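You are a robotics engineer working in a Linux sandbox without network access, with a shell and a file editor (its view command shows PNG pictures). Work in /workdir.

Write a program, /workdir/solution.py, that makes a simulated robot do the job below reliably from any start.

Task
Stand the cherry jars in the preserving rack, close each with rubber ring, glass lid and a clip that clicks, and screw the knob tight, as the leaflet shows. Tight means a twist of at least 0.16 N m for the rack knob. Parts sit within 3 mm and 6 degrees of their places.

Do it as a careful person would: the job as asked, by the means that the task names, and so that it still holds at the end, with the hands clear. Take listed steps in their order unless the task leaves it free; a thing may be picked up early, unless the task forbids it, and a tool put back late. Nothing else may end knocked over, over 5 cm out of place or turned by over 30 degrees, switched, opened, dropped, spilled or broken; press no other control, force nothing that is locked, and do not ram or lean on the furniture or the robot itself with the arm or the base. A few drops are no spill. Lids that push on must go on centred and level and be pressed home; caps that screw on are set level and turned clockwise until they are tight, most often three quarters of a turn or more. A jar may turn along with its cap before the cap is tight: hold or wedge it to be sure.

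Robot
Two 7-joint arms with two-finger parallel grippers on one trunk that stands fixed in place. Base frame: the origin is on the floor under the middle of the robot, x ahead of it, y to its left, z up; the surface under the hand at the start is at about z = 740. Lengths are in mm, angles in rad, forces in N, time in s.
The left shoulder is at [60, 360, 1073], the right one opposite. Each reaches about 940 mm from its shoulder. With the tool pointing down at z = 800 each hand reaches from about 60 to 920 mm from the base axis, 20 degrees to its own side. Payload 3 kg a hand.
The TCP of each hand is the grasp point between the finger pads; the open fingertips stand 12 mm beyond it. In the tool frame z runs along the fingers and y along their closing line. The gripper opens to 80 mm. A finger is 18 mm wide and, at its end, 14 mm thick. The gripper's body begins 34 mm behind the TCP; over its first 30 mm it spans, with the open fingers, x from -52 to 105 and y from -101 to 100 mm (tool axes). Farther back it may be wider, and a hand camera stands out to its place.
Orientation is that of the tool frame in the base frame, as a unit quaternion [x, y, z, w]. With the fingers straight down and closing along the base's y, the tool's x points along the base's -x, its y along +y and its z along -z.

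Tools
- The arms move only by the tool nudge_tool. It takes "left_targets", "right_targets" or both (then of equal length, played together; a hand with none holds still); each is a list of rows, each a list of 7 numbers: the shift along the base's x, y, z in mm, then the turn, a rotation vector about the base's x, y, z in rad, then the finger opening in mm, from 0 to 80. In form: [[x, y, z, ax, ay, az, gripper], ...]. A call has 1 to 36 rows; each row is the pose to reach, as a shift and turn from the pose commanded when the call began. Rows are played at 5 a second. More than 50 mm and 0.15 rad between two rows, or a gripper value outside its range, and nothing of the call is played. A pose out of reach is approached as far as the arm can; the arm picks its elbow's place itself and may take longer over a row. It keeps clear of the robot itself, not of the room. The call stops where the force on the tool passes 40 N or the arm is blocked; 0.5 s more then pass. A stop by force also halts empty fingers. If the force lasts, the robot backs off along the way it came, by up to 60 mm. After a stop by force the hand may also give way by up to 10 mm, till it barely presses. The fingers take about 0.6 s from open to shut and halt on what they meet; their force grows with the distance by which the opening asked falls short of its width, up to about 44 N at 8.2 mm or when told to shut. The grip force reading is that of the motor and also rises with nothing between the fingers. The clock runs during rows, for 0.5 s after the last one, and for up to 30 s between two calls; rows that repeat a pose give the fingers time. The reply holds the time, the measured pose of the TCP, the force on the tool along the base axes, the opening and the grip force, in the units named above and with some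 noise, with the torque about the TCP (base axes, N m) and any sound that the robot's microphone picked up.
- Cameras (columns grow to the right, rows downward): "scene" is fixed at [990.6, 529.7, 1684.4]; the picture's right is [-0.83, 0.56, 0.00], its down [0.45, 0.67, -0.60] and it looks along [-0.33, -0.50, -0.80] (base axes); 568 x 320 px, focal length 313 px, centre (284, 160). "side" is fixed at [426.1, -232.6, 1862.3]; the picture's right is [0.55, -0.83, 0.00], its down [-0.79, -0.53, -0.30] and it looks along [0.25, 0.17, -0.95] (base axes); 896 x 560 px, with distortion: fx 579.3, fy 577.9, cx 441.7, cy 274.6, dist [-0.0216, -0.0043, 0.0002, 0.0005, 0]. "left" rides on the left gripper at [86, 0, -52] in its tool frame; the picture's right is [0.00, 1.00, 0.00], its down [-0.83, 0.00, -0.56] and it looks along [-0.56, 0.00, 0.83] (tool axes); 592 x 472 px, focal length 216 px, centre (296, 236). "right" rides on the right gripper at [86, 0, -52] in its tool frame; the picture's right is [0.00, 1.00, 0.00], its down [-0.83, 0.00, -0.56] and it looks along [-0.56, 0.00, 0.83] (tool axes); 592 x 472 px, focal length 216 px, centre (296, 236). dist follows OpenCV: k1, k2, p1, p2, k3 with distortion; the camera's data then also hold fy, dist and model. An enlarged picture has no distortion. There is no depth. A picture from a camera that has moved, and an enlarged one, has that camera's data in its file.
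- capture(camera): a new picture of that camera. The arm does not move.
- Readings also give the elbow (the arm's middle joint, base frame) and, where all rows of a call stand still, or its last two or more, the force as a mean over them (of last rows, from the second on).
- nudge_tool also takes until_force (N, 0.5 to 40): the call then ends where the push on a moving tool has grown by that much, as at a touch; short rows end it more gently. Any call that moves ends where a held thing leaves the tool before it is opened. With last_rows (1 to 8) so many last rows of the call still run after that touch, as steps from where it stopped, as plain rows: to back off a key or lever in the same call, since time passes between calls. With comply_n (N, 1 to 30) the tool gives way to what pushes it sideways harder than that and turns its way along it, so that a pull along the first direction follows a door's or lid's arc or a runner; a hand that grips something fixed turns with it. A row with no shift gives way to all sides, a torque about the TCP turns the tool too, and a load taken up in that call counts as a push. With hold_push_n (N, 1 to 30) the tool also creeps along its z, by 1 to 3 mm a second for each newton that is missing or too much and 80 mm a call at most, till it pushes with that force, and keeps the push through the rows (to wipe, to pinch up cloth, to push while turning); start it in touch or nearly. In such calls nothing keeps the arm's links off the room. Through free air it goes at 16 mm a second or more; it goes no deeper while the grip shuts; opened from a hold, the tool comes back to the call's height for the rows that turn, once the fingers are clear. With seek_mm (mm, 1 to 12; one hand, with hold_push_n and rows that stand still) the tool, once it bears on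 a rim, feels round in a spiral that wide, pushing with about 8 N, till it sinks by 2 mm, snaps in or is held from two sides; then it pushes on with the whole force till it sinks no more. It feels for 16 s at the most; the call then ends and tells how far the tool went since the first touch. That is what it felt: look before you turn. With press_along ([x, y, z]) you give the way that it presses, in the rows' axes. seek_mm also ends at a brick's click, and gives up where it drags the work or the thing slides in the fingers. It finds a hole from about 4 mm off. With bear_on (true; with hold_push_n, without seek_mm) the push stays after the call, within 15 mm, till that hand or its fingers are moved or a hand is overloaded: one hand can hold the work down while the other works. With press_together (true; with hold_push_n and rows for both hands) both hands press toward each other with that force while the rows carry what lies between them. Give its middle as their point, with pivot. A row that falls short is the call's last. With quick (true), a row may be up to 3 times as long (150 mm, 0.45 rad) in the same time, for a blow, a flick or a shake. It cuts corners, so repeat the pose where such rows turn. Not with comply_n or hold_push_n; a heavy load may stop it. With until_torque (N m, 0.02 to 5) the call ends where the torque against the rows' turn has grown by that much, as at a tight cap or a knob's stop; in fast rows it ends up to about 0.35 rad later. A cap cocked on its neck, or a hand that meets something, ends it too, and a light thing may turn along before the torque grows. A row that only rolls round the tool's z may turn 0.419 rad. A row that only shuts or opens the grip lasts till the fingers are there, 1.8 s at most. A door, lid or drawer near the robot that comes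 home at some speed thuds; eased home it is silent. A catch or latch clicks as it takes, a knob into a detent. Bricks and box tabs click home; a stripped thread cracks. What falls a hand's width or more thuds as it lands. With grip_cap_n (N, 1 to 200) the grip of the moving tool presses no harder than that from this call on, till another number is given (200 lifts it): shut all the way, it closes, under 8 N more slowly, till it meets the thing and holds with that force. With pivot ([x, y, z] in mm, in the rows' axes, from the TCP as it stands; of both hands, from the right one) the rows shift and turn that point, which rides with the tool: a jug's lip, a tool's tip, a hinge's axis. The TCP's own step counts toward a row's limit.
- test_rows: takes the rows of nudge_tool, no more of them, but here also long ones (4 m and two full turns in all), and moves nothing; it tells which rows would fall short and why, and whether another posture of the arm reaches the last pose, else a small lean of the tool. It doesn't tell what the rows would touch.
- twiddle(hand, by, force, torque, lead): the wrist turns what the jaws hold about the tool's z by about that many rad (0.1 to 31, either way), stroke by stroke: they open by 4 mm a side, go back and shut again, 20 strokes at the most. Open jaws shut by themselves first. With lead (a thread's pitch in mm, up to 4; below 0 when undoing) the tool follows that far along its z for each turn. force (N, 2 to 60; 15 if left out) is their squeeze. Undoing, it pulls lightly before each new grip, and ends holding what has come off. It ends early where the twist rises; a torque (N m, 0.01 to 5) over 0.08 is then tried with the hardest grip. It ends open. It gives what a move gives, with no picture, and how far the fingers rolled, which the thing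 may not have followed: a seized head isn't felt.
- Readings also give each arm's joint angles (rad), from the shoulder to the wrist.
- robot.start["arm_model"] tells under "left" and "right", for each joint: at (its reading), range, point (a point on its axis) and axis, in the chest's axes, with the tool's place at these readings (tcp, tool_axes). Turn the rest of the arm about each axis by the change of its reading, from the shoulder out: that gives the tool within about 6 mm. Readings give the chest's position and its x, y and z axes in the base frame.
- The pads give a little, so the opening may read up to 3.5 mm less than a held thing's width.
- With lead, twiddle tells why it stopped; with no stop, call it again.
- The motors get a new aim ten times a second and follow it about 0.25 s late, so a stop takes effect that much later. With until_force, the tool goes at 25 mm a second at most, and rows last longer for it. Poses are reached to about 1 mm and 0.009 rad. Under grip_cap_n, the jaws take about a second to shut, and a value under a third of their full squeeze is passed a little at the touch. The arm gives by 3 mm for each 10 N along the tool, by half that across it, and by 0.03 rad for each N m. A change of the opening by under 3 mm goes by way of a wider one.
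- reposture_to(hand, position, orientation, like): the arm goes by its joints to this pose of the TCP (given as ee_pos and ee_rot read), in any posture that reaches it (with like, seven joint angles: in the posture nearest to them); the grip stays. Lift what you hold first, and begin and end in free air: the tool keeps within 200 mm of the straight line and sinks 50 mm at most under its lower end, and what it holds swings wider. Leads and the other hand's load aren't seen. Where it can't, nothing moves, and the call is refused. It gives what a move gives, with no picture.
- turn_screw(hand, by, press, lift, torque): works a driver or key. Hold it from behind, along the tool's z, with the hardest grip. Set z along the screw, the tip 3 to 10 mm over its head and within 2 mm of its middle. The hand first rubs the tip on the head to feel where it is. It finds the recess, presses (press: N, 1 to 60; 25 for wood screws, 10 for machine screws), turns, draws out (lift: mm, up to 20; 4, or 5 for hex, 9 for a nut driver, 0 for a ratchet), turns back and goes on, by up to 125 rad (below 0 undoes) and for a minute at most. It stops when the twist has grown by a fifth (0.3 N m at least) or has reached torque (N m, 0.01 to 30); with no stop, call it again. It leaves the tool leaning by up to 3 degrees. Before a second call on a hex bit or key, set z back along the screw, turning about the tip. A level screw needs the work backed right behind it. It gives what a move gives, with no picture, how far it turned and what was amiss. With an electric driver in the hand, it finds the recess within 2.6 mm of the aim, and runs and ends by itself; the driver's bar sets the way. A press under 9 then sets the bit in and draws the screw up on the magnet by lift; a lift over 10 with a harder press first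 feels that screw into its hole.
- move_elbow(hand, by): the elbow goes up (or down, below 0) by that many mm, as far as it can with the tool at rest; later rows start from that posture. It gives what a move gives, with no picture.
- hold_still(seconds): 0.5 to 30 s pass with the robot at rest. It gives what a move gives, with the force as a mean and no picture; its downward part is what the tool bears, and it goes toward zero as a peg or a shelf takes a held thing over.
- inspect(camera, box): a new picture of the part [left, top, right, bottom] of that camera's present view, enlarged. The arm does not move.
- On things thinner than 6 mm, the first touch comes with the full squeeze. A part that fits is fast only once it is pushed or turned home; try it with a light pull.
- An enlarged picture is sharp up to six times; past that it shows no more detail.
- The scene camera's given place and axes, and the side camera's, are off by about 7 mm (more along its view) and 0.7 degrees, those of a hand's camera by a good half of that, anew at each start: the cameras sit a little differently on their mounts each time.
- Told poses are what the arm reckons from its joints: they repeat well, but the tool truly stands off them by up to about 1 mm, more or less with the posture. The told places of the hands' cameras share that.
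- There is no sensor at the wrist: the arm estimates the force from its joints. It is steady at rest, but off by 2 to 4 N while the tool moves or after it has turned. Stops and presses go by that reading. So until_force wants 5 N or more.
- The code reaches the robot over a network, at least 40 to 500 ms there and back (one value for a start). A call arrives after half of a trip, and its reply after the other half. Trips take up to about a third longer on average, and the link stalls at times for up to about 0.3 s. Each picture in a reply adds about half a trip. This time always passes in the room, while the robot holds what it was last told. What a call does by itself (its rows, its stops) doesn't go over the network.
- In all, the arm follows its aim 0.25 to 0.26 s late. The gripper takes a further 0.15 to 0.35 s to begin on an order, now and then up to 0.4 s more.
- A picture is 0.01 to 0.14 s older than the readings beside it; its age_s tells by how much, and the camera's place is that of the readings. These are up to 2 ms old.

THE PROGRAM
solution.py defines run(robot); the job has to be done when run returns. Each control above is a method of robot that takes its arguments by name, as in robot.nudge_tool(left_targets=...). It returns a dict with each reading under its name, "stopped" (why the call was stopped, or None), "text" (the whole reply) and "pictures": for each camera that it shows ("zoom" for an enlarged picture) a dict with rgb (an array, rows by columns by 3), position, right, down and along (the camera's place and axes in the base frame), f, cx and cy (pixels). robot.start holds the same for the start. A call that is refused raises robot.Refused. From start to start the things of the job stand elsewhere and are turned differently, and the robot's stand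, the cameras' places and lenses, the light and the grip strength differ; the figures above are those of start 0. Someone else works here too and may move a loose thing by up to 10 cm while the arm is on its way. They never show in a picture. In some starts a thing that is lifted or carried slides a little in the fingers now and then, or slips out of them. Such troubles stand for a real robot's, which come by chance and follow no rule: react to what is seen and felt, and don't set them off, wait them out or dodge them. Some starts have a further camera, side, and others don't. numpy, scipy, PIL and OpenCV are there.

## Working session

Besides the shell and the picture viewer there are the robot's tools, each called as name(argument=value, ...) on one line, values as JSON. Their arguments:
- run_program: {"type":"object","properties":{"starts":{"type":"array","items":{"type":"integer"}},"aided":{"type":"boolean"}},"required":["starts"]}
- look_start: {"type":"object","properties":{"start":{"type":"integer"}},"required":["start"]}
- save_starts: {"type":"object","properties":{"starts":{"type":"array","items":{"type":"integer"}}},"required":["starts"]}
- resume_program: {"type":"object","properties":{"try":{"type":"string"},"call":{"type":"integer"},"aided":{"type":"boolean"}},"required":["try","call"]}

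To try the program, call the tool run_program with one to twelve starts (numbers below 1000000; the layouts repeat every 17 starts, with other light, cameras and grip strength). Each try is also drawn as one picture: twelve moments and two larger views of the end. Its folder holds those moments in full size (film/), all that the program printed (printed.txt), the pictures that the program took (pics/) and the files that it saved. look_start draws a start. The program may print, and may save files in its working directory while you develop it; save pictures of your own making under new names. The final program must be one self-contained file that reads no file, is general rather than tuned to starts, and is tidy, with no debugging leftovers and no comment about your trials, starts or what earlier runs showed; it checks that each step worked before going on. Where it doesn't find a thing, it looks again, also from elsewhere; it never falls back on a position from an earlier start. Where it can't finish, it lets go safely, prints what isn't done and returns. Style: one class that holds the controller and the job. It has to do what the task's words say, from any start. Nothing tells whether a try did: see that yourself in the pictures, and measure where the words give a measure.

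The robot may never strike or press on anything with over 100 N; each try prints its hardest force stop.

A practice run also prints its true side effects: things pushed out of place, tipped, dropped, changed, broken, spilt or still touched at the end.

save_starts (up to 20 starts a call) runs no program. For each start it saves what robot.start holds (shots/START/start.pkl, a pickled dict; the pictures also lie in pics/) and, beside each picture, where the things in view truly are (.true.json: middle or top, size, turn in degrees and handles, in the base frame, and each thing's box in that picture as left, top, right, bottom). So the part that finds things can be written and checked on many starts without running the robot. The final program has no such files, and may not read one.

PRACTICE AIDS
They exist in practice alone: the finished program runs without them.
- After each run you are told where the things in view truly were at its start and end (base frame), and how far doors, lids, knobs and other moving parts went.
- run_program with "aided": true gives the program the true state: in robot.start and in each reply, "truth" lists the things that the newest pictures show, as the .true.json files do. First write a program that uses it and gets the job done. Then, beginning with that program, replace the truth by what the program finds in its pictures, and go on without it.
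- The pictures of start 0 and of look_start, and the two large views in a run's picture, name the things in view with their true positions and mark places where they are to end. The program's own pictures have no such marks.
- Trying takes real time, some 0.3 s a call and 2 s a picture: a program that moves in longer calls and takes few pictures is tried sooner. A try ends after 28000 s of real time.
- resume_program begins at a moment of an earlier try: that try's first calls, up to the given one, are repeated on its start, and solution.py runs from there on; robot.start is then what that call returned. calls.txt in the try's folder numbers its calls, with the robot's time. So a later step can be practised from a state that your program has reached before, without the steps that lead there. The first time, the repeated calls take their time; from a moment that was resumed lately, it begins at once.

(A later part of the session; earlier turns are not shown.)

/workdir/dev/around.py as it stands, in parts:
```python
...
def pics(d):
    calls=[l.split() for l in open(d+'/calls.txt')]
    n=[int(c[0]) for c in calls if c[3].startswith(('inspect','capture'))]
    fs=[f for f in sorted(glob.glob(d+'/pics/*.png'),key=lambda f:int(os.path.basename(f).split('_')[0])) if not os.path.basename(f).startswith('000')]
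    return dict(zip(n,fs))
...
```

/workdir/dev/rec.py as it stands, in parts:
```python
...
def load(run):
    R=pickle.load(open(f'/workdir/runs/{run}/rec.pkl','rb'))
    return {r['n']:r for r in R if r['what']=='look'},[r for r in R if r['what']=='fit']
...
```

run_program(starts=[106,108,110,112,118,2001,3456,7777,12345,54321,99991,500000])

```text
start 106: the program ran to its end; ended at 932 s after 355 calls; force stops 0; side effects: none; picture: runs/035_start106/film.png
truly, at the start (base frame, mm): preserving rack middle [594.0, -78.0, 813.0], turned -95.0 degrees; small cherry jar middle [796.0, 169.0, 780.0], turned 73.0 degrees; rubber jar ring middle [508.0, -284.0, 757.0], turned -10.0 degrees; glass jar lid middle [750.0, -323.0, 746.0], turned -137.0 degrees; small cherry jar middle [647.0, 97.0, 780.0], turned 11.0 degrees; rubber jar ring middle [508.0, -358.0, 757.0], turned 10.0 degrees; glass jar lid middle [782.0, -196.0, 746.0], turned -3.0 degrees; small cherry jar middle [431.0, -14.0, 780.0], turned -114.0 degrees; rubber jar ring middle [508.0, -433.0, 757.0], turned 5.0 degrees; glass jar lid middle [653.0, -248.0, 746.0], turned -76.0 degrees; small cherry jar middle [503.0, 129.0, 780.0], turned -57.0 degrees; rubber jar ring middle [508.0, -509.0, 757.0], turned -15.0 degrees; glass jar lid middle [659.0, -498.0, 746.0], turned -145.0 degrees; spring clip middle [686.0, 245.0, 761.0], turned -5.0 degrees; spring clip middle [572.0, 232.0, 761.0], turned -134.0 degrees; spring clip middle [458.0, 279.0, 761.0], turned 92.0 degrees
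truly, at the end (base frame, mm): preserving rack middle [594.0, -78.0, 813.0], turned -95.0 degrees; small cherry jar middle [644.0, -37.0, 784.0], turned 77.0 degrees; rubber jar ring middle [543.0, -117.0, 817.0], turned 142.0 degrees; glass jar lid middle [553.0, -28.0, 825.0], turned -142.0 degrees; small cherry jar middle [545.0, -120.0, 784.0], turned 46.0 degrees; rubber jar ring middle [642.0, -124.0, 817.0], turned 30.0 degrees; glass jar lid middle [638.0, -127.0, 825.0], turned -18.0 degrees; small cherry jar middle [553.0, -28.0, 784.0], turned -68.0 degrees; rubber jar ring middle [558.0, -27.0, 817.0], turned 26.0 degrees; glass jar lid middle [546.0, -120.0, 825.0], turned -130.0 degrees; small cherry jar middle [637.0, -127.0, 784.0], turned -122.0 degrees; rubber jar ring middle [641.0, -34.0, 817.0], turned 140.0 degrees; glass jar lid middle [644.0, -38.0, 825.0], turned -139.0 degrees; spring clip middle [637.0, -127.0, 826.0], turned 85.0 degrees; spring clip middle [545.0, -120.0, 826.0], turned -94.0 degrees; spring clip middle [553.0, -28.0, 826.0], turned 86.0 degrees

start 108: the program ran to its end; ended at 929 s after 361 calls; force stops 0; side effects: none; picture: runs/035_start108/film.png
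truly, at the start (base frame, mm): preserving rack middle [695.0, -104.0, 813.0], turned -90.0 degrees; small cherry jar middle [468.0, -97.0, 780.0], turned -72.0 degrees; rubber jar ring middle [498.0, -231.0, 757.0], turned -20.0 degrees; glass jar lid middle [653.0, -414.0, 746.0], turned -53.0 degrees; small cherry jar middle [566.0, 157.0, 780.0], turned 158.0 degrees; rubber jar ring middle [486.0, -303.0, 757.0], turned 0.0 degrees; glass jar lid middle [695.0, -574.0, 746.0], turned 148.0 degrees; small cherry jar middle [726.0, 157.0, 780.0], turned -111.0 degrees; rubber jar ring middle [473.0, -377.0, 757.0], turned -5.0 degrees; glass jar lid middle [771.0, -264.0, 746.0], turned -150.0 degrees; small cherry jar middle [620.0, 66.0, 780.0], turned 24.0 degrees; rubber jar ring middle [460.0, -453.0, 757.0], turned -25.0 degrees; glass jar lid middle [470.0, -604.0, 746.0], turned -83.0 degrees; spring clip middle [444.0, 107.0, 761.0], turned 115.0 degrees; spring clip middle [629.0, 256.0, 761.0], turned -78.0 degrees; spring clip middle [552.0, 240.0, 761.0], turned 146.0 degrees
truly, at the end (base frame, mm): preserving rack middle [695.0, -104.0, 813.0], turned -90.0 degrees; small cherry jar middle [741.0, -150.0, 784.0], turned -103.0 degrees; rubber jar ring middle [652.0, -60.0, 817.0], turned -34.0 degrees; glass jar lid middle [649.0, -149.0, 825.0], turned -83.0 degrees; small cherry jar middle [741.0, -58.0, 784.0], turned 178.0 degrees; rubber jar ring middle [654.0, -147.0, 817.0], turned 32.0 degrees; glass jar lid middle [740.0, -149.0, 825.0], turned 166.0 degrees; small cherry jar middle [649.0, -150.0, 784.0], turned -91.0 degrees; rubber jar ring middle [745.0, -147.0, 817.0], turned 29.0 degrees; glass jar lid middle [648.0, -58.0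, 825.0], turned -119.0 degrees; small cherry jar middle [649.0, -58.0, 784.0], turned 56.0 degrees; rubber jar ring middle [738.0, -54.0, 817.0], turned 143.0 degrees; glass jar lid middle [741.0, -57.0, 825.0], turned -53.0 degrees; spring clip middle [741.0, -58.0, 826.0], turned 89.0 degrees; spring clip middle [649.0, -58.0, 826.0], turned -90.0 degrees; spring clip middle [649.0, -150.0, 826.0], turned 89.0 degrees

start 110: the program ran to its end; ended at 999 s after 379 calls; force stops 0; side effects: none; picture: runs/035_start110/film.png
truly, at the start (base frame, mm): preserving rack middle [554.0, -172.0, 813.0], turned -88.0 degrees; small cherry jar middle [735.0, 75.0, 780.0], turned -122.0 degrees; rubber jar ring middle [458.0, -351.0, 757.0], turned -15.0 degrees; glass jar lid middle [685.0, -444.0, 746.0], turned -54.0 degrees; small cherry jar middle [747.0, -24.0, 780.0], turned 65.0 degrees; rubber jar ring middle [453.0, -424.0, 757.0], turned 5.0 degrees; glass jar lid middle [767.0, -564.0, 746.0], turned 23.0 degrees; small cherry jar middle [717.0, -122.0, 780.0], turned 88.0 degrees; rubber jar ring middle [447.0, -499.0, 757.0], turned 0.0 degrees; glass jar lid middle [423.0, 8.0, 746.0], turned -45.0 degrees; small cherry jar middle [627.0, 12.0, 780.0], turned 7.0 degrees; rubber jar ring middle [441.0, -576.0, 757.0], turned -20.0 degrees; glass jar lid middle [554.0, -416.0, 746.0], turned 77.0 degrees; spring clip middle [388.0, 227.0, 761.0], turned 65.0 degrees; spring clip middle [541.0, 35.0, 761.0], turned 52.0 degrees; spring clip middle [454.0, 124.0, 761.0], turned 107.0 degrees
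truly, at the end (base frame, mm): preserving rack middle [555.0, -172.0, 813.0], turned -88.0 degrees; small cherry jar middle [600.0, -125.0, 784.0], turned 179.0 degrees; rubber jar ring middle [506.0, -215.0, 817.0], turned 148.0 degrees; glass jar lid middle [601.0, -217.0, 825.0], turned -44.0 degrees; small cherry jar middle [508.0, -128.0, 784.0], turned 36.0 degrees; rubber jar ring middle [604.0, -122.0, 817.0], turned 35.0 degrees; glass jar lid middle [510.0, -218.0, 825.0], turned 45.0 degrees; small cherry jar middle [602.0, -217.0, 784.0], turned 60.0 degrees; rubber jar ring middle [512.0, -125.0, 817.0], turned 31.0 degrees; glass jar lid middle [508.0, -127.0, 825.0], turned -94.0 degrees; small cherry jar middle [510.0, -218.0, 784.0], turned 28.0 degrees; rubber jar ring middle [599.0, -214.0, 817.0], turned 147.0 degrees; glass jar lid middle [600.0, -126.0, 825.0], turned 88.0 degrees; spring clip middle [510.0, -218.0, 826.0], turned 91.0 degrees; spring clip middle [508.0, -128.0, 826.0], turned 91.0 degrees; spring clip middle [602.0, -217.0, 826.0], turned 92.0 degrees

start 112: the program ran to its end; ended at 948 s after 369 calls; force stops 0; side effects: none; picture: runs/035_start112/film.png
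truly, at the start (base frame, mm): preserving rack middle [618.0, -150.0, 813.0], turned -90.0 degrees; small cherry jar middle [527.0, 232.0, 780.0], turned -180.0 degrees; rubber jar ring middle [474.0, -334.0, 757.0], turned 1.0 degrees; glass jar lid middle [640.0, -603.0, 746.0], turned -113.0 degrees; small cherry jar middle [650.0, 89.0, 780.0], turned 177.0 degrees; rubber jar ring middle [488.0, -406.0, 757.0], turned 21.0 degrees; glass jar lid middle [777.0, -223.0, 746.0], turned -4.0 degrees; small cherry jar middle [781.0, -108.0, 780.0], turned -75.0 degrees; rubber jar ring middle [502.0, -481.0, 757.0], turned 16.0 degrees; glass jar lid middle [442.0, -177.0, 746.0], turned -41.0 degrees; small cherry jar middle [736.0, 17.0, 780.0], turned 176.0 degrees; rubber jar ring middle [516.0, -556.0, 757.0], turned -4.0 degrees; glass jar lid middle [808.0, -517.0, 746.0], turned 97.0 degrees; spring clip middle [453.0, 7.0, 761.0], turned 94.0 degrees; spring clip middle [522.0, -18.0, 761.0], turned -166.0 degrees; spring clip middle [473.0, 354.0, 761.0], turned -115.0 degrees
truly, at the end (base frame, mm): preserving rack middle [618.0, -150.0, 813.0], turned -90.0 degrees; small cherry jar middle [664.0, -104.0, 784.0], turned -140.0 degrees; rubber jar ring middle [661.0, -101.0, 817.0], turned 152.0 degrees; glass jar lid middle [664.0, -195.0, 825.0], turned -93.0 degrees; small cherry jar middle [572.0, -196.0, 784.0], turned 168.0 degrees; rubber jar ring middle [577.0, -193.0, 817.0], turned 34.0 degrees; glass jar lid middle [665.0, -103.0, 825.0], turned -30.0 degrees; small cherry jar middle [664.0, -196.0, 784.0], turned -64.0 degrees; rubber jar ring middle [569.0, -106.0, 817.0], turned -150.0 degrees; glass jar lid middle [573.0, -104.0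, 825.0], turned -70.0 degrees; small cherry jar middle [572.0, -104.0, 784.0], turned 148.0 degrees; rubber jar ring middle [661.0, -192.0, 817.0], turned 143.0 degrees; glass jar lid middle [573.0, -196.0, 825.0], turned 109.0 degrees; spring clip middle [664.0, -196.0, 826.0], turned 90.0 degrees; spring clip middle [572.0, -104.0, 826.0], turned -90.0 degrees; spring clip middle [664.0, -104.0, 826.0], turned -90.0 degrees

start 118: the program ran to its end; ended at 1277 s after 443 calls; force stops 0; side effects: none; picture: runs/035_start118/film.png
truly, at the start (base frame, mm): preserving rack middle [668.0, -50.0, 813.0], turned -90.0 degrees; small cherry jar middle [699.0, 162.0, 780.0], turned -128.0 degrees; rubber jar ring middle [557.0, -283.0, 757.0], turned -15.0 degrees; glass jar lid middle [697.0, -232.0, 746.0], turned -50.0 degrees; small cherry jar middle [830.0, 38.0, 780.0], turned -64.0 degrees; rubber jar ring middle [551.0, -356.0, 757.0], turned 5.0 degrees; glass jar lid middle [823.0, -153.0, 746.0], turned -146.0 degrees; small cherry jar middle [658.0, 352.0, 780.0], turned -155.0 degrees; rubber jar ring middle [545.0, -431.0, 757.0], turned 0.0 degrees; glass jar lid middle [722.0, -333.0, 746.0], turned -177.0 degrees; small cherry jar middle [516.0, 53.0, 780.0], turned -21.0 degrees; rubber jar ring middle [538.0, -507.0, 757.0], turned -20.0 degrees; glass jar lid middle [665.0, -523.0, 746.0], turned 2.0 degrees; spring clip middle [569.0, 208.0, 761.0], turned 61.0 degrees; spring clip middle [792.0, 154.0, 761.0], turned 162.0 degrees; spring clip middle [880.0, 177.0, 761.0], turned 58.0 degrees
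truly, at the end (base frame, mm): preserving rack middle [668.0, -50.0, 813.0], turned -90.0 degrees; small cherry jar middle [623.0, -4.0, 784.0], turned -107.0 degrees; rubber jar ring middle [619.0, -2.0, 817.0], turned 148.0 degrees; glass jar lid middle [623.0, -96.0, 825.0], turned -81.0 degrees; small cherry jar middle [623.0, -96.0, 784.0], turned -135.0 degrees; rubber jar ring middle [718.0, -1.0, 817.0], turned 34.0 degrees; glass jar lid middle [623.0, -4.0, 825.0], turned -166.0 degrees; small cherry jar middle [714.0, -4.0, 784.0], turned 115.0 degrees; rubber jar ring middle [626.0, -93.0, 817.0], turned 32.0 degrees; glass jar lid middle [714.0, -4.0, 825.0], turned -167.0 degrees; small cherry jar middle [714.0, -95.0, 784.0], turned -61.0 degrees; rubber jar ring middle [710.0, -92.0, 817.0], turned 143.0 degrees; glass jar lid middle [714.0, -94.0, 825.0], turned 22.0 degrees; spring clip middle [714.0, -95.0, 826.0], turned 90.0 degrees; spring clip middle [623.0, -4.0, 826.0], turned 90.0 degrees; spring clip middle [623.0, -96.0, 826.0], turned 90.0 degrees

start 2001: the program ran to its end; ended at 1068 s after 379 calls; force stops 0; side effects: none; picture: runs/035_start2001/film.png
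truly, at the start (base frame, mm): preserving rack middle [621.0, 39.0, 813.0], turned -89.0 degrees; small cherry jar middle [779.0, 153.0, 780.0], turned -7.0 degrees; rubber jar ring middle [472.0, -173.0, 757.0], turned -7.0 degrees; glass jar lid middle [709.0, -128.0, 746.0], turned 9.0 degrees; small cherry jar middle [680.0, 343.0, 780.0], turned 110.0 degrees; rubber jar ring middle [476.0, -246.0, 757.0], turned 13.0 degrees; glass jar lid middle [733.0, -238.0, 746.0], turned 4.0 degrees; small cherry jar middle [456.0, 132.0, 780.0], turned 165.0 degrees; rubber jar ring middle [480.0, -322.0, 757.0], turned 8.0 degrees; glass jar lid middle [581.0, -128.0, 746.0], turned -110.0 degrees; small cherry jar middle [661.0, 217.0, 780.0], turned -88.0 degrees; rubber jar ring middle [484.0, -398.0, 757.0], turned -12.0 degrees; glass jar lid middle [675.0, -314.0, 746.0], turned 90.0 degrees; spring clip middle [526.0, 530.0, 761.0], turned 134.0 degrees; spring clip middle [594.0, 205.0, 761.0], turned -58.0 degrees; spring clip middle [474.0, 291.0, 761.0], turned 126.0 degrees
truly, at the end (base frame, mm): preserving rack middle [622.0, 38.0, 813.0], turned -89.0 degrees; small cherry jar middle [669.0, -7.0, 784.0], turned -6.0 degrees; rubber jar ring middle [579.0, 80.0, 817.0], turned -30.0 degrees; glass jar lid middle [578.0, -9.0, 825.0], turned 30.0 degrees; small cherry jar middle [667.0, 86.0, 784.0], turned -9.0 degrees; rubber jar ring middle [581.0, -6.0, 817.0], turned 36.0 degrees; glass jar lid middle [670.0, -8.0, 825.0], turned -5.0 degrees; small cherry jar middle [575.0, 83.0, 784.0], turned -164.0 degrees; rubber jar ring middle [671.0, 89.0, 817.0], turned 32.0 degrees; glass jar lid middle [575.0, 82.0, 825.0], turned -147.0 degrees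; small cherry jar middle [577.0, -9.0, 784.0], turned -125.0 degrees; rubber jar ring middle [667.0, -4.0, 817.0], turned 146.0 degrees; glass jar lid middle [668.0, 86.0, 825.0], turned 91.0 degrees; spring clip middle [577.0, -9.0, 826.0], turned 91.0 degrees; spring clip middle [575.0, 83.0, 826.0], turned -89.0 degrees; spring clip middle [667.0, 86.0, 826.0], turned 91.0 degrees

start 3456: the program ran to its end; ended at 970 s after 379 calls; force stops 0; side effects: none; picture: runs/035_start3456/film.png
truly, at the start (base frame, mm): preserving rack middle [523.0, 4.0, 813.0], turned -83.0 degrees; small cherry jar middle [591.0, 287.0, 780.0], turned -79.0 degrees; rubber jar ring middle [383.0, -174.0, 757.0], turned -15.0 degrees; glass jar lid middle [701.0, 54.0, 746.0], turned -35.0 degrees; small cherry jar middle [491.0, 421.0, 780.0], turned -19.0 degrees; rubber jar ring middle [377.0, -247.0, 757.0], turned 5.0 degrees; glass jar lid middle [484.0, -174.0, 746.0], turned -177.0 degrees; small cherry jar middle [427.0, 235.0, 780.0], turned 132.0 degrees; rubber jar ring middle [370.0, -322.0, 757.0], turned 0.0 degrees; glass jar lid middle [627.0, -246.0, 746.0], turned -141.0 degrees; small cherry jar middle [338.0, 315.0, 780.0], turned -99.0 degrees; rubber jar ring middle [363.0, -398.0, 757.0], turned -20.0 degrees; glass jar lid middle [568.0, -339.0, 746.0], turned -39.0 degrees; spring clip middle [613.0, 192.0, 761.0], turned -76.0 degrees; spring clip middle [456.0, 325.0, 761.0], turned 41.0 degrees; spring clip middle [633.0, 391.0, 761.0], turned -157.0 degrees
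truly, at the end (base frame, mm): preserving rack middle [523.0, 4.0, 813.0], turned -83.0 degrees; small cherry jar middle [563.0, 55.0, 784.0], turned -141.0 degrees; rubber jar ring middle [476.0, 42.0, 817.0], turned -24.0 degrees; glass jar lid middle [472.0, 44.0, 825.0], turned -58.0 degrees; small cherry jar middle [575.0, -36.0, 784.0], turned -112.0 degrees; rubber jar ring middle [568.0, 59.0, 817.0], turned 40.0 degrees; glass jar lid middle [482.0, -48.0, 825.0], turned 150.0 degrees; small cherry jar middle [472.0, 44.0, 784.0], turned 79.0 degrees; rubber jar ring middle [486.0, -45.0, 817.0], turned 38.0 degrees; glass jar lid middle [575.0, -36.0, 825.0], turned -144.0 degrees; small cherry jar middle [483.0, -48.0, 784.0], turned 178.0 degrees; rubber jar ring middle [572.0, -34.0, 817.0], turned 150.0 degrees; glass jar lid middle [564.0, 55.0, 825.0], turned -32.0 degrees; spring clip middle [483.0, -48.0, 826.0], turned -83.0 degrees; spring clip middle [472.0, 44.0, 826.0], turned 97.0 degrees; spring clip middle [563.0, 55.0, 826.0], turned -83.0 degrees

start 7777: the program ran to its end; ended at 979 s after 359 calls; force stops 0; side effects: none; picture: runs/035_start7777/film.png
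truly, at the start (base frame, mm): preserving rack middle [554.0, -172.0, 813.0], turned -88.0 degrees; small cherry jar middle [735.0, 75.0, 780.0], turned -122.0 degrees; rubber jar ring middle [458.0, -351.0, 757.0], turned -15.0 degrees; glass jar lid middle [685.0, -444.0, 746.0], turned -54.0 degrees; small cherry jar middle [747.0, -24.0, 780.0], turned 65.0 degrees; rubber jar ring middle [453.0, -424.0, 757.0], turned 5.0 degrees; glass jar lid middle [767.0, -564.0, 746.0], turned 23.0 degrees; small cherry jar middle [717.0, -122.0, 780.0], turned 88.0 degrees; rubber jar ring middle [447.0, -499.0, 757.0], turned 0.0 degrees; glass jar lid middle [423.0, 8.0, 746.0], turned -45.0 degrees; small cherry jar middle [627.0, 12.0, 780.0], turned 7.0 degrees; rubber jar ring middle [441.0, -576.0, 757.0], turned -20.0 degrees; glass jar lid middle [555.0, -416.0, 746.0], turned 77.0 degrees; spring clip middle [388.0, 227.0, 761.0], turned 65.0 degrees; spring clip middle [541.0, 36.0, 761.0], turned 52.0 degrees; spring clip middle [454.0, 124.0, 761.0], turned 107.0 degrees
truly, at the end (base frame, mm): preserving rack middle [553.0, -172.0, 813.0], turned -89.0 degrees; small cherry jar middle [598.0, -124.0, 784.0], turned 178.0 degrees; rubber jar ring middle [505.0, -218.0, 817.0], turned 149.0 degrees; glass jar lid middle [601.0, -216.0, 825.0], turned -42.0 degrees; small cherry jar middle [508.0, -220.0, 784.0], turned 6.0 degrees; rubber jar ring middle [601.0, -122.0, 817.0], turned 36.0 degrees; glass jar lid middle [508.0, -221.0, 825.0], turned 45.0 degrees; small cherry jar middle [600.0, -216.0, 784.0], turned 58.0 degrees; rubber jar ring middle [510.0, -124.0, 817.0], turned 31.0 degrees; glass jar lid middle [506.0, -127.0, 825.0], turned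 -94.0 degrees; small cherry jar middle [506.0, -127.0, 784.0], turned 47.0 degrees; rubber jar ring middle [597.0, -214.0, 817.0], turned 146.0 degrees; glass jar lid middle [597.0, -124.0, 825.0], turned 88.0 degrees; spring clip middle [508.0, -220.0, 826.0], turned 92.0 degrees; spring clip middle [506.0, -127.0, 826.0], turned 92.0 degrees; spring clip middle [600.0, -216.0, 826.0], turned 92.0 degrees

start 12345: the program ran to its end; ended at 1086 s after 396 calls; force stops 0; side effects: none; picture: runs/035_start12345/film.png
truly, at the start (base frame, mm): preserving rack middle [581.0, 3.0, 813.0], turned -93.0 degrees; small cherry jar middle [527.0, 185.0, 780.0], turned 39.0 degrees; rubber jar ring middle [424.0, -135.0, 757.0], turned -10.0 degrees; glass jar lid middle [574.0, -285.0, 746.0], turned 85.0 degrees; small cherry jar middle [679.0, 221.0, 780.0], turned -164.0 degrees; rubber jar ring middle [423.0, -209.0, 757.0], turned 10.0 degrees; glass jar lid middle [754.0, -146.0, 746.0], turned -10.0 degrees; small cherry jar middle [741.0, 26.0, 780.0], turned 60.0 degrees; rubber jar ring middle [423.0, -284.0, 757.0], turned 5.0 degrees; glass jar lid middle [519.0, -444.0, 746.0], turned -27.0 degrees; small cherry jar middle [411.0, 501.0, 780.0], turned 56.0 degrees; rubber jar ring middle [422.0, -360.0, 757.0], turned -15.0 degrees; glass jar lid middle [716.0, -260.0, 746.0], turned -38.0 degrees; spring clip middle [386.0, 20.0, 761.0], turned -92.0 degrees; spring clip middle [447.0, 185.0, 761.0], turned -101.0 degrees; spring clip middle [702.0, 383.0, 761.0], turned -18.0 degrees
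truly, at the end (base frame, mm): preserving rack middle [581.0, 3.0, 813.0], turned -94.0 degrees; small cherry jar middle [537.0, 53.0, 784.0], turned 55.0 degrees; rubber jar ring middle [537.0, -43.0, 817.0], turned -34.0 degrees; glass jar lid middle [537.0, 53.0, 825.0], turned 75.0 degrees; small cherry jar middle [624.0, -46.0, 784.0], turned 113.0 degrees; rubber jar ring middle [628.0, -44.0, 817.0], turned 31.0 degrees; glass jar lid middle [532.0, -41.0, 825.0], turned -33.0 degrees; small cherry jar middle [532.0, -40.0, 784.0], turned 87.0 degrees; rubber jar ring middle [541.0, 55.0, 817.0], turned 28.0 degrees; glass jar lid middle [630.0, 46.0, 825.0], turned -20.0 degrees; small cherry jar middle [630.0, 46.0, 784.0], turned 33.0 degrees; rubber jar ring middle [626.0, 49.0, 817.0], turned 141.0 degrees; glass jar lid middle [624.0, -46.0, 825.0], turned -52.0 degrees; spring clip middle [532.0, -40.0, 826.0], turned -92.0 degrees; spring clip middle [537.0, 53.0, 826.0], turned -93.0 degrees; spring clip middle [624.0, -46.0, 826.0], turned -93.0 degrees

start 54321: the program ran to its end; ended at 1728 s after 698 calls; force stops 0; side effects: none; picture: runs/035_start54321/film.png
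truly, at the start (base frame, mm): preserving rack middle [695.0, -104.0, 813.0], turned -90.0 degrees; small cherry jar middle [468.0, -97.0, 780.0], turned -72.0 degrees; rubber jar ring middle [498.0, -231.0, 757.0], turned -20.0 degrees; glass jar lid middle [653.0, -414.0, 746.0], turned -53.0 degrees; small cherry jar middle [566.0, 157.0, 780.0], turned 158.0 degrees; rubber jar ring middle [486.0, -303.0, 757.0], turned 0.0 degrees; glass jar lid middle [695.0, -574.0, 746.0], turned 148.0 degrees; small cherry jar middle [726.0, 157.0, 780.0], turned -111.0 degrees; rubber jar ring middle [473.0, -377.0, 757.0], turned -5.0 degrees; glass jar lid middle [771.0, -264.0, 746.0], turned -150.0 degrees; small cherry jar middle [620.0, 66.0, 780.0], turned 24.0 degrees; rubber jar ring middle [460.0, -453.0, 757.0], turned -25.0 degrees; glass jar lid middle [470.0, -604.0, 746.0], turned -83.0 degrees; spring clip middle [444.0, 107.0, 761.0], turned 115.0 degrees; spring clip middle [629.0, 256.0, 761.0], turned -78.0 degrees; spring clip middle [552.0, 240.0, 761.0], turned 146.0 degrees
truly, at the end (base frame, mm): preserving rack middle [677.0, -289.0, 813.0], turned -89.0 degrees; small cherry jar middle [725.0, -334.0, 784.0], turned -100.0 degrees; rubber jar ring middle [634.0, -247.0, 817.0], turned -34.0 degrees; glass jar lid middle [631.0, -334.0, 825.0], turned -12.0 degrees; small cherry jar middle [723.0, -241.0, 784.0], turned 168.0 degrees; rubber jar ring middle [636.0, -331.0, 817.0], turned 34.0 degrees; glass jar lid middle [724.0, -241.0, 825.0], turned 168.0 degrees; small cherry jar middle [632.0, -335.0, 784.0], turned -100.0 degrees; rubber jar ring middle [729.0, -331.0, 817.0], turned 33.0 degrees; glass jar lid middle [630.0, -244.0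, 825.0], turned -119.0 degrees; small cherry jar middle [631.0, -244.0, 784.0], turned 54.0 degrees; rubber jar ring middle [720.0, -239.0, 817.0], turned 155.0 degrees; glass jar lid middle [725.0, -334.0, 825.0], turned -52.0 degrees; spring clip middle [725.0, -334.0, 826.0], turned 90.0 degrees; spring clip middle [631.0, -244.0, 826.0], turned -89.0 degrees; spring clip middle [723.0, -241.0, 826.0], turned 91.0 degrees
Not done:
1 x knob
the lying knob is not where it was seen

start 99991: the program ran to its end; ended at 1596 s after 480 calls; force stops 0; side effects: none; picture: runs/035_start99991/film.png
truly, at the start (base frame, mm): preserving rack middle [534.0, 23.0, 813.0], turned 15.0 degrees; small cherry jar middle [349.0, 170.0, 780.0], turned -74.0 degrees; rubber jar ring middle [371.0, -232.0, 757.0], turned -9.0 degrees; glass jar lid middle [650.0, -162.0, 746.0], turned -55.0 degrees; small cherry jar middle [650.0, 208.0, 780.0], turned -101.0 degrees; rubber jar ring middle [372.0, -305.0, 757.0], turned 11.0 degrees; glass jar lid middle [495.0, -194.0, 746.0], turned 87.0 degrees; small cherry jar middle [340.0, 76.0, 780.0], turned 68.0 degrees; rubber jar ring middle [374.0, -380.0, 757.0], turned 6.0 degrees; glass jar lid middle [607.0, -282.0, 746.0], turned 180.0 degrees; small cherry jar middle [471.0, 340.0, 780.0], turned -164.0 degrees; rubber jar ring middle [375.0, -457.0, 757.0], turned -14.0 degrees; glass jar lid middle [473.0, -388.0, 746.0], turned -113.0 degrees; spring clip middle [446.0, 182.0, 761.0], turned -159.0 degrees; spring clip middle [472.0, 252.0, 761.0], turned -54.0 degrees; spring clip middle [339.0, 474.0, 761.0], turned 120.0 degrees
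truly, at the end (base frame, mm): preserving rack middle [539.0, -8.0, 813.0], turned 15.0 degrees; small cherry jar middle [483.0, 24.0, 784.0], turned -119.0 degrees; rubber jar ring middle [601.0, -42.0, 817.0], turned -18.0 degrees; glass jar lid middle [650.0, -162.0, 746.0], turned -55.0 degrees; small cherry jar middle [572.0, 48.0, 784.0], turned -167.0 degrees; rubber jar ring middle [576.0, 51.0, 817.0], turned 48.0 degrees; glass jar lid middle [495.0, -194.0, 746.0], turned 87.0 degrees; small cherry jar middle [507.0, -64.0, 784.0], turned 133.0 degrees; rubber jar ring middle [374.0, -380.0, 757.0], turned 6.0 degrees; glass jar lid middle [607.0, -282.0, 746.0], turned 180.0 degrees; small cherry jar middle [596.0, -41.0, 784.0], turned 121.0 degrees; rubber jar ring middle [502.0, -64.0, 817.0], turned 170.0 degrees; glass jar lid middle [473.0, -388.0, 746.0], turned -113.0 degrees; spring clip middle [530.0, 201.0, 746.0], turned -14.0 degrees; spring clip middle [520.0, 208.0, 754.0], turned 48.0 degrees; spring clip middle [339.0, 474.0, 761.0], turned 120.0 degrees
Not done:
1 x ring, 4 x lid, 4 x clip, 1 x knob
no lying clip is where a hand can take it

start 500000: the program ran to its end; ended at 1146 s after 431 calls; force stops 0; side effects: none; picture: runs/035_start500000/film.png
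truly, at the start (base frame, mm): preserving rack middle [673.0, -14.0, 813.0], turned -92.0 degrees; small cherry jar middle [749.0, 201.0, 780.0], turned -64.0 degrees; rubber jar ring middle [547.0, -203.0, 757.0], turned -16.0 degrees; glass jar lid middle [660.0, -275.0, 746.0], turned 63.0 degrees; small cherry jar middle [701.0, 321.0, 780.0], turned 150.0 degrees; rubber jar ring middle [539.0, -276.0, 757.0], turned 4.0 degrees; glass jar lid middle [751.0, -218.0, 746.0], turned -66.0 degrees; small cherry jar middle [653.0, 151.0, 780.0], turned -53.0 degrees; rubber jar ring middle [532.0, -351.0, 757.0], turned -1.0 degrees; glass jar lid middle [649.0, -166.0, 746.0], turned -91.0 degrees; small cherry jar middle [543.0, 189.0, 780.0], turned 91.0 degrees; rubber jar ring middle [524.0, -427.0, 757.0], turned -21.0 degrees; glass jar lid middle [787.0, -399.0, 746.0], turned 14.0 degrees; spring clip middle [584.0, 318.0, 761.0], turned 14.0 degrees; spring clip middle [500.0, 114.0, 761.0], turned 46.0 degrees; spring clip middle [501.0, 39.0, 761.0], turned 170.0 degrees
truly, at the end (base frame, mm): preserving rack middle [673.0, -14.0, 813.0], turned -92.0 degrees; small cherry jar middle [722.0, 30.0, 784.0], turned -56.0 degrees; rubber jar ring middle [629.0, -61.0, 817.0], turned -38.0 degrees; glass jar lid middle [719.0, -61.0, 825.0], turned 51.0 degrees; small cherry jar middle [719.0, -62.0, 784.0], turned 151.0 degrees; rubber jar ring middle [723.0, -59.0, 817.0], turned 30.0 degrees; glass jar lid middle [722.0, 30.0, 825.0], turned -78.0 degrees; small cherry jar middle [629.0, 33.0, 784.0], turned -35.0 degrees; rubber jar ring middle [726.0, 32.0, 817.0], turned 28.0 degrees; glass jar lid middle [625.0, -58.0, 825.0], turned -153.0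 degrees; small cherry jar middle [626.0, -58.0, 784.0], turned 69.0 degrees; rubber jar ring middle [627.0, 36.0, 817.0], turned 142.0 degrees; glass jar lid middle [630.0, 34.0, 825.0], turned 12.0 degrees; spring clip middle [719.0, -62.0, 826.0], turned 88.0 degrees; spring clip middle [629.0, 33.0, 826.0], turned 88.0 degrees; spring clip middle [626.0, -58.0, 826.0], turned -92.0 degrees
```

```bash
cd /workdir/dev; for s in 106 108 110 112 118 2001 3456 7777 12345 54321 99991 500000; do d=../runs/035_start$s; echo $s caps $(grep -c capture $d/calls.txt) tw $(grep -c twiddle $d/calls.txt) $(cat $d/printed.txt | tr '\n' ' '); done; cat around.py; cat why.py; grep -n capture ../runs/035_start54321/calls.txt | awk '{print $1}' | cut -d: -f1 | tr '\n' ' '; echo; grep -n capture ../runs/035_start99991/calls.txt | cut -d: -f1 | tr '\n' ' '
```

```text
106 caps 6 tw 3
108 caps 6 tw 3
110 caps 12 tw 3
112 caps 6 tw 3
118 caps 12 tw 3
2001 caps 12 tw 3
3456 caps 12 tw 3
7777 caps 6 tw 3
12345 caps 6 tw 3
54321 caps 90 tw 0 Not done: 1 x knob the lying knob is not where it was seen
99991 caps 90 tw 0 Not done: 1 x ring, 4 x lid, 4 x clip, 1 x knob no lying clip is where a hand can take it
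500000 caps 18 tw 3
import glob,cv2,numpy as np,os,sys,json
def pics(d):
    calls=[l.split() for l in open(d+'/calls.txt')]
    n=[int(c[0]) for c in calls if c[3].startswith(('inspect','capture'))]
    fs=[f for f in sorted(glob.glob(d+'/pics/*.png'),key=lambda f:int(os.path.basename(f).split('_')[0])) if not os.path.basename(f).startswith('000')]
    return dict(zip(n,fs))
if __name__=='__main__':
    ims=[]
    for a in sys.argv[1:]:
        d,lo,hi=a.split(':')
        for n,f in pics('/workdir/runs/'+d).items():
            if int(lo)<=n<=int(hi):
                j=json.load(open(f[:-4]+'.json')); 
                im=cv2.resize(cv2.imread(f),(400,318)); cv2.putText(im,f"{d[4:]} {n}",(4,16),0,.55,(0,255,255),1); ims.append(im); print(d,n,j['position'],np.round(j['along'],2))
    while len(ims)%5: ims.append(ims[0]*0)
    cv2.imwrite('/tmp/m.png',np.vstack([np.hstack(ims[i:i+5]) for i in range(0,len(ims),5)]))
import glob,cv2,numpy as np,os,sys,json
from around import pics
ims=[]
for d in sorted(glob.glob(f'/workdir/runs/{sys.argv[1]}_*')):
    C=[l.split() for l in open(d+'/calls.txt')]; P=pics(d)
    caps=[int(c[0]) for c in C if c[3].startswith('capture')]
    for k,n in enumerate(caps[6::6][:3]):
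        prev=[m for m in P if m<n and 'zoom' in P[m]][-1]
        print(d[-9:],'survey at',n,'last zoom',prev,' '.join(f"{float(C[i][1])-float(C[i-1][1]):.1f}" for i in range(prev,n)))
        nxt=[m for m in P if m>n and 'zoom' in P[m]]
        for m in [prev]+nxt[:1]:
            im=cv2.resize(cv2.imread(P[m]),(400,318)); cv2.putText(im,f"{d.split('_')[-1]} {m} {'before' if m==prev else 'after'}",(4,16),0,.55,(0,255,255),1); ims.append(im)
while len(ims)%4: ims.append(ims[0]*0)
cv2.imwrite('/tmp/m.png',np.vstack([np.hstack(ims[i:i+4]) for i in range(0,len(ims),4)]))
10 12 14 21 23 25 346 348 350 353 355 357 364 366 368 371 373 375 382 384 386 389 391 393 397 399 401 404 406 408 432 434 436 439 441 443 465 467 469 473 475 477 483 485 487 490 492 494 514 516 518 521 523 525 546 548 550 553 555 557 577 579 581 585 587 589 610 612 614 617 619 621 628 630 632 635 637 639 663 665 667 670 672 674 676 678 680 684 686 688 
10 12 14 21 23 25 38 40 42 45 47 49 59 61 63 66 68 70 79 81 83 86 88 90 108 110 112 115 117 119 135 137 139 143 145 147 158 160 162 165 167 169 179 181 183 187 189 191 200 202 204 207 209 211 228 230 232 236 238 240 250 252 254 257 259 261 285 287 289 292 294 296 298 300 302 306 308 310 430 432 434 437 439 441 464 466 468 472 474 476 
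```

View /workdir/runs/035_start54321/film.png

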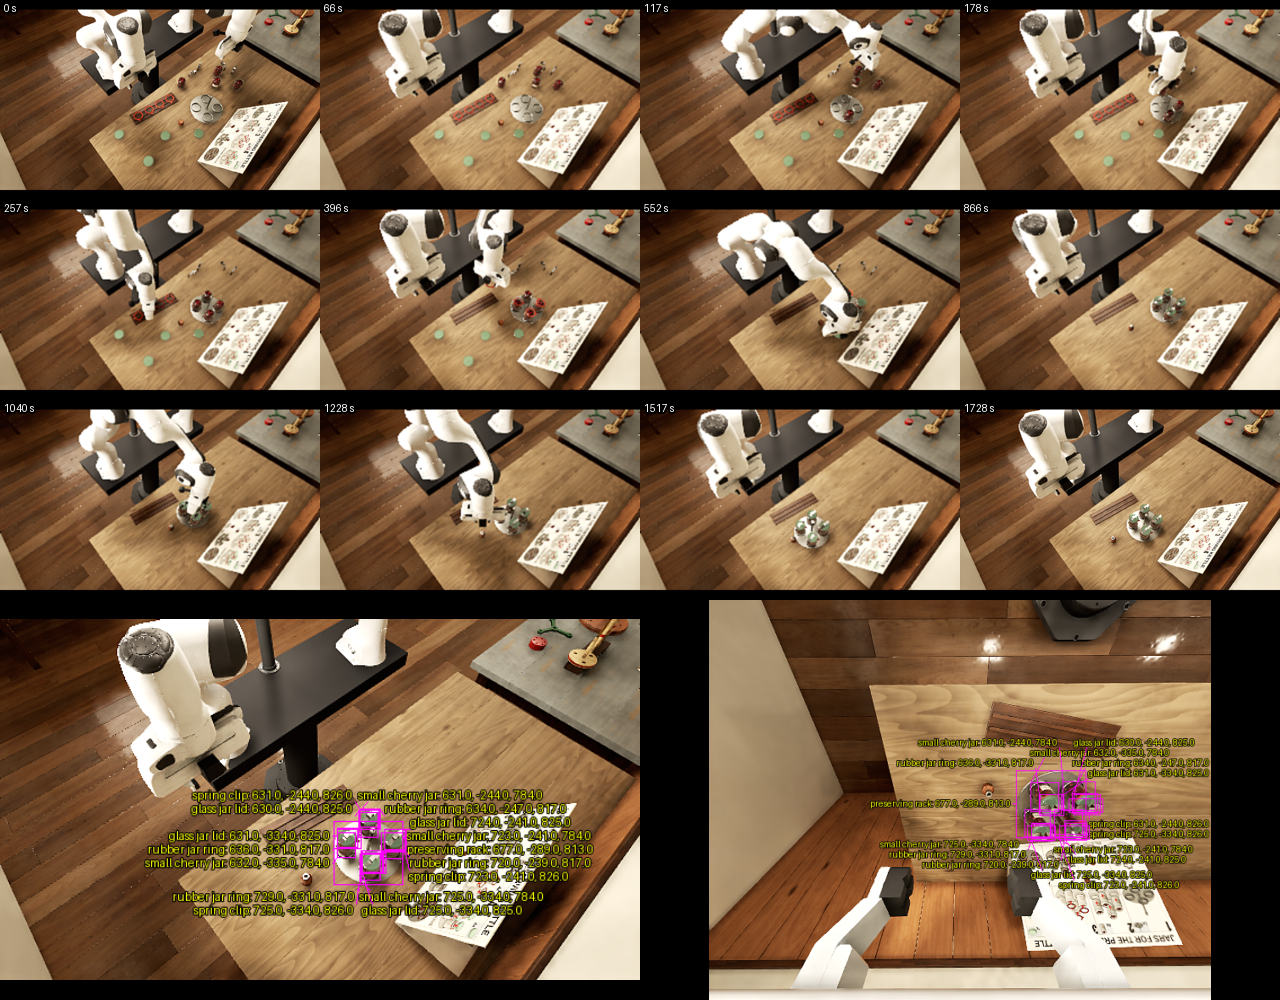

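View /workdir/runs/035_start99991/film.png

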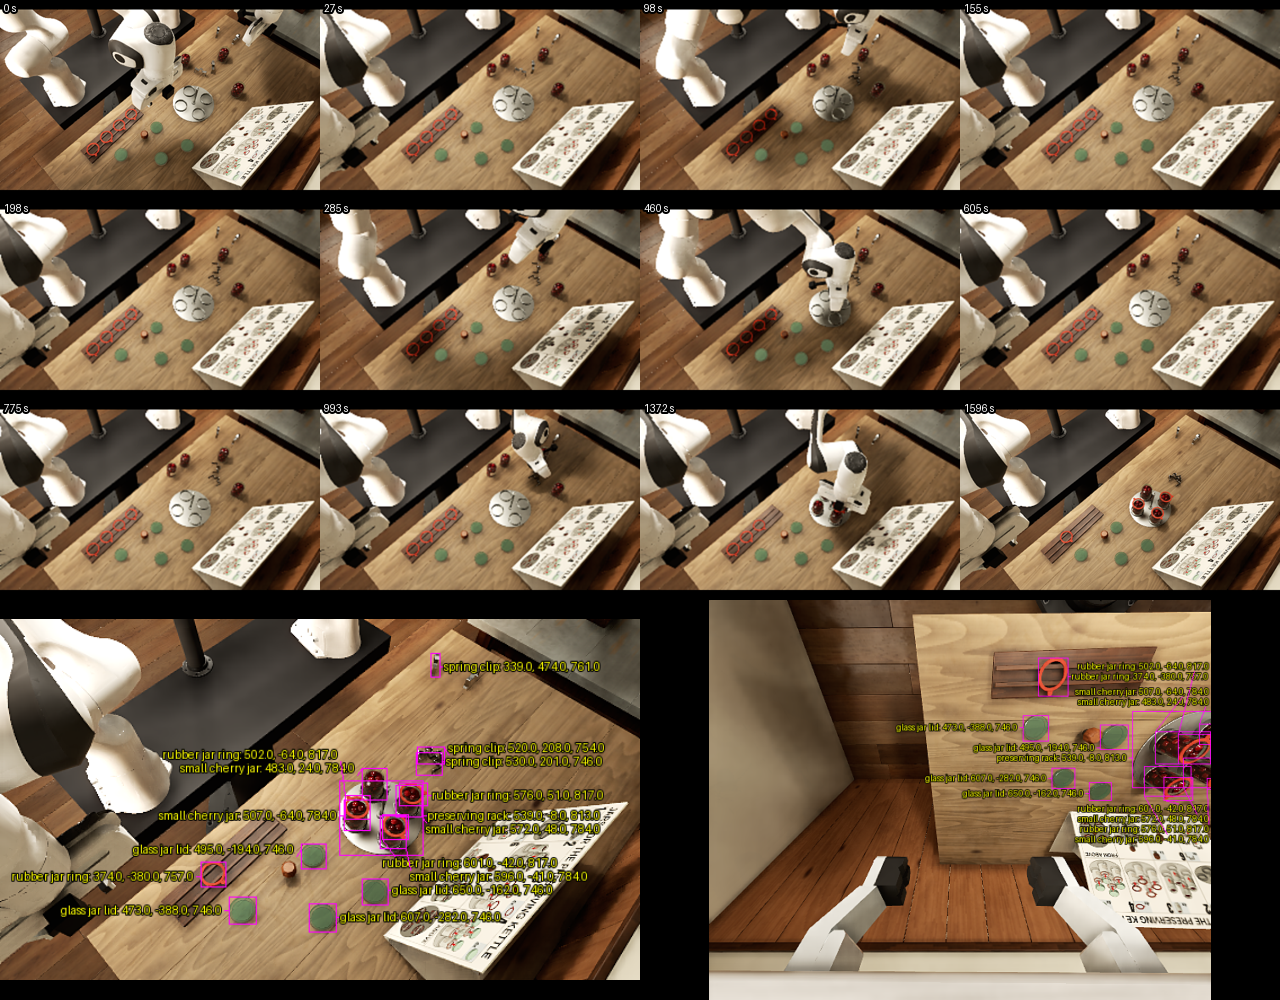

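```bash
cd /workdir/dev; cat > zooms.py <<'E'
import sys,cv2,json,numpy as np
from around import pics
d,lo,hi=sys.argv[1].split(':'); ims=[]
for n,f in pics('/workdir/runs/'+d).items():
    if int(lo)<=n<=int(hi) and 'zoom' in f:
        j=json.load(open(f[:-4]+'.json'))
        im=cv2.resize(cv2.imread(f),(320,255)); cv2.putText(im,f"{n}",(4,16),0,.55,(0,255,255),2); ims.append(im); print(n,j['position'],np.round(j['along'],2))
while len(ims)%6: ims.append(ims[0]*0)
cv2.imwrite(sys.argv[2],np.vstack([np.hstack(ims[i:i+6]) for i in range(0,len(ims),6)]))
E
python3 zooms.py 035_start54321:328:700 /tmp/a.png; python3 zooms.py 035_start99991:26:320 /tmp/b.png; sed -n 330,348p ../runs/035_start54321/calls.txt
```

```text
328 [561.1, -148.0, 978.2] [ 0.56 -0.01 -0.83]
337 [575.9, -297.3, 860.1] [ 0.56 -0.   -0.83]
361 [549.7, -346.4, 849.8] [ 0.56 -0.07 -0.82]
379 [579.0, -419.0, 859.5] [ 0.4   0.4  -0.83]
413 [614.0, -132.5, 965.2] [ 0.52  0.2  -0.83]
428 [811.0, -55.0, 893.6] [ 0.04 -0.03 -1.  ]
448 [576.8, -218.1, 965.5] [ 0.53  0.19 -0.83]
462 [715.6, -8.5, 806.4] [ 0.16 -0.87 -0.47]
480 [583.4, -507.2, 833.1] [ 0.39  0.68 -0.62]
498 [570.7, -308.7, 965.3] [ 0.56  0.   -0.83]
511 [568.8, -359.7, 850.6] [ 0.42 -0.38 -0.83]
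530 [593.9, -243.8, 964.6] [ 0.56  0.1  -0.83]
543 [669.2, -153.4, 860.0] [ 0.56 -0.   -0.83]
561 [572.0, -327.8, 965.3] [ 0.56 -0.   -0.83]
574 [587.6, -509.5, 849.9] [ 0.3   0.48 -0.83]
594 [593.4, -263.0, 964.6] [ 0.56  0.1  -0.82]
607 [751.0, -90.8, 849.7] [ 0.06 -0.56 -0.82]
625 [571.7, -567.8, 820.0] [ 0.43  0.74 -0.51]
644 [572.0, -383.2, 965.0] [ 0.55  0.1  -0.83]
658 [612.4, -556.8, 851.0] [ 0.1   0.55 -0.83]
692 [734.1, -489.7, 807.0] [-0.88  0.08 -0.48]
29 [377.4, 156.2, 877.7] [ 0.36  0.13 -0.92]
53 [460.4, 189.1, 790.5] [ 0.4   0.76 -0.51]
73 [527.7, 321.0, 868.8] [-0.02 -0.04 -1.  ]
96 [528.3, 317.9, 869.2] [-0.03 -0.04 -1.  ]
102 [458.2, 189.8, 790.3] [ 0.4   0.76 -0.51]
123 [466.0, -33.3, 964.7] [ 0.43  0.36 -0.83]
152 [459.7, 192.5, 798.1] [ 0.35  0.74 -0.57]
173 [462.1, 190.7, 798.6] [ 0.35  0.74 -0.57]
194 [525.6, 322.4, 868.6] [-0.02 -0.04 -1.  ]
216 [527.8, 319.1, 869.0] [-0.03 -0.04 -1.  ]
222 [457.1, 190.7, 790.0] [ 0.4   0.77 -0.51]
244 [460.8, 189.7, 790.7] [ 0.37  0.78 -0.51]
267 [519.7, 315.0, 873.0] [ 0.02  0.04 -1.  ]
275 [473.7, 246.5, 894.8] [-0.04  0.04 -1.  ]
282 [421.6, 292.1, 794.6] [ 0.64 -0.54 -0.55]
313 [387.5, 338.7, 899.4] [ 0.56 -0.   -0.83]
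320 [571.2, 42.1, 1021.2] [ 0.15 -0.54 -0.83]
330 705.9 s nudge_tool
331 709.5 s nudge_tool
332 711.3 s nudge_tool
333 712.7 s nudge_tool
334 717.3 s nudge_tool
335 719.9 s nudge_tool
336 725.4 s nudge_tool
337 725.5 s inspect
338 729.0 s nudge_tool
339 730.0 s nudge_tool
340 732.8 s nudge_tool
341 735.0 s nudge_tool
342 737.0 s nudge_tool
343 737.9 s nudge_tool
344 739.3 s nudge_tool
345 741.5 s nudge_tool
346 741.6 s capture
347 743.8 s nudge_tool
348 743.9 s capture
```

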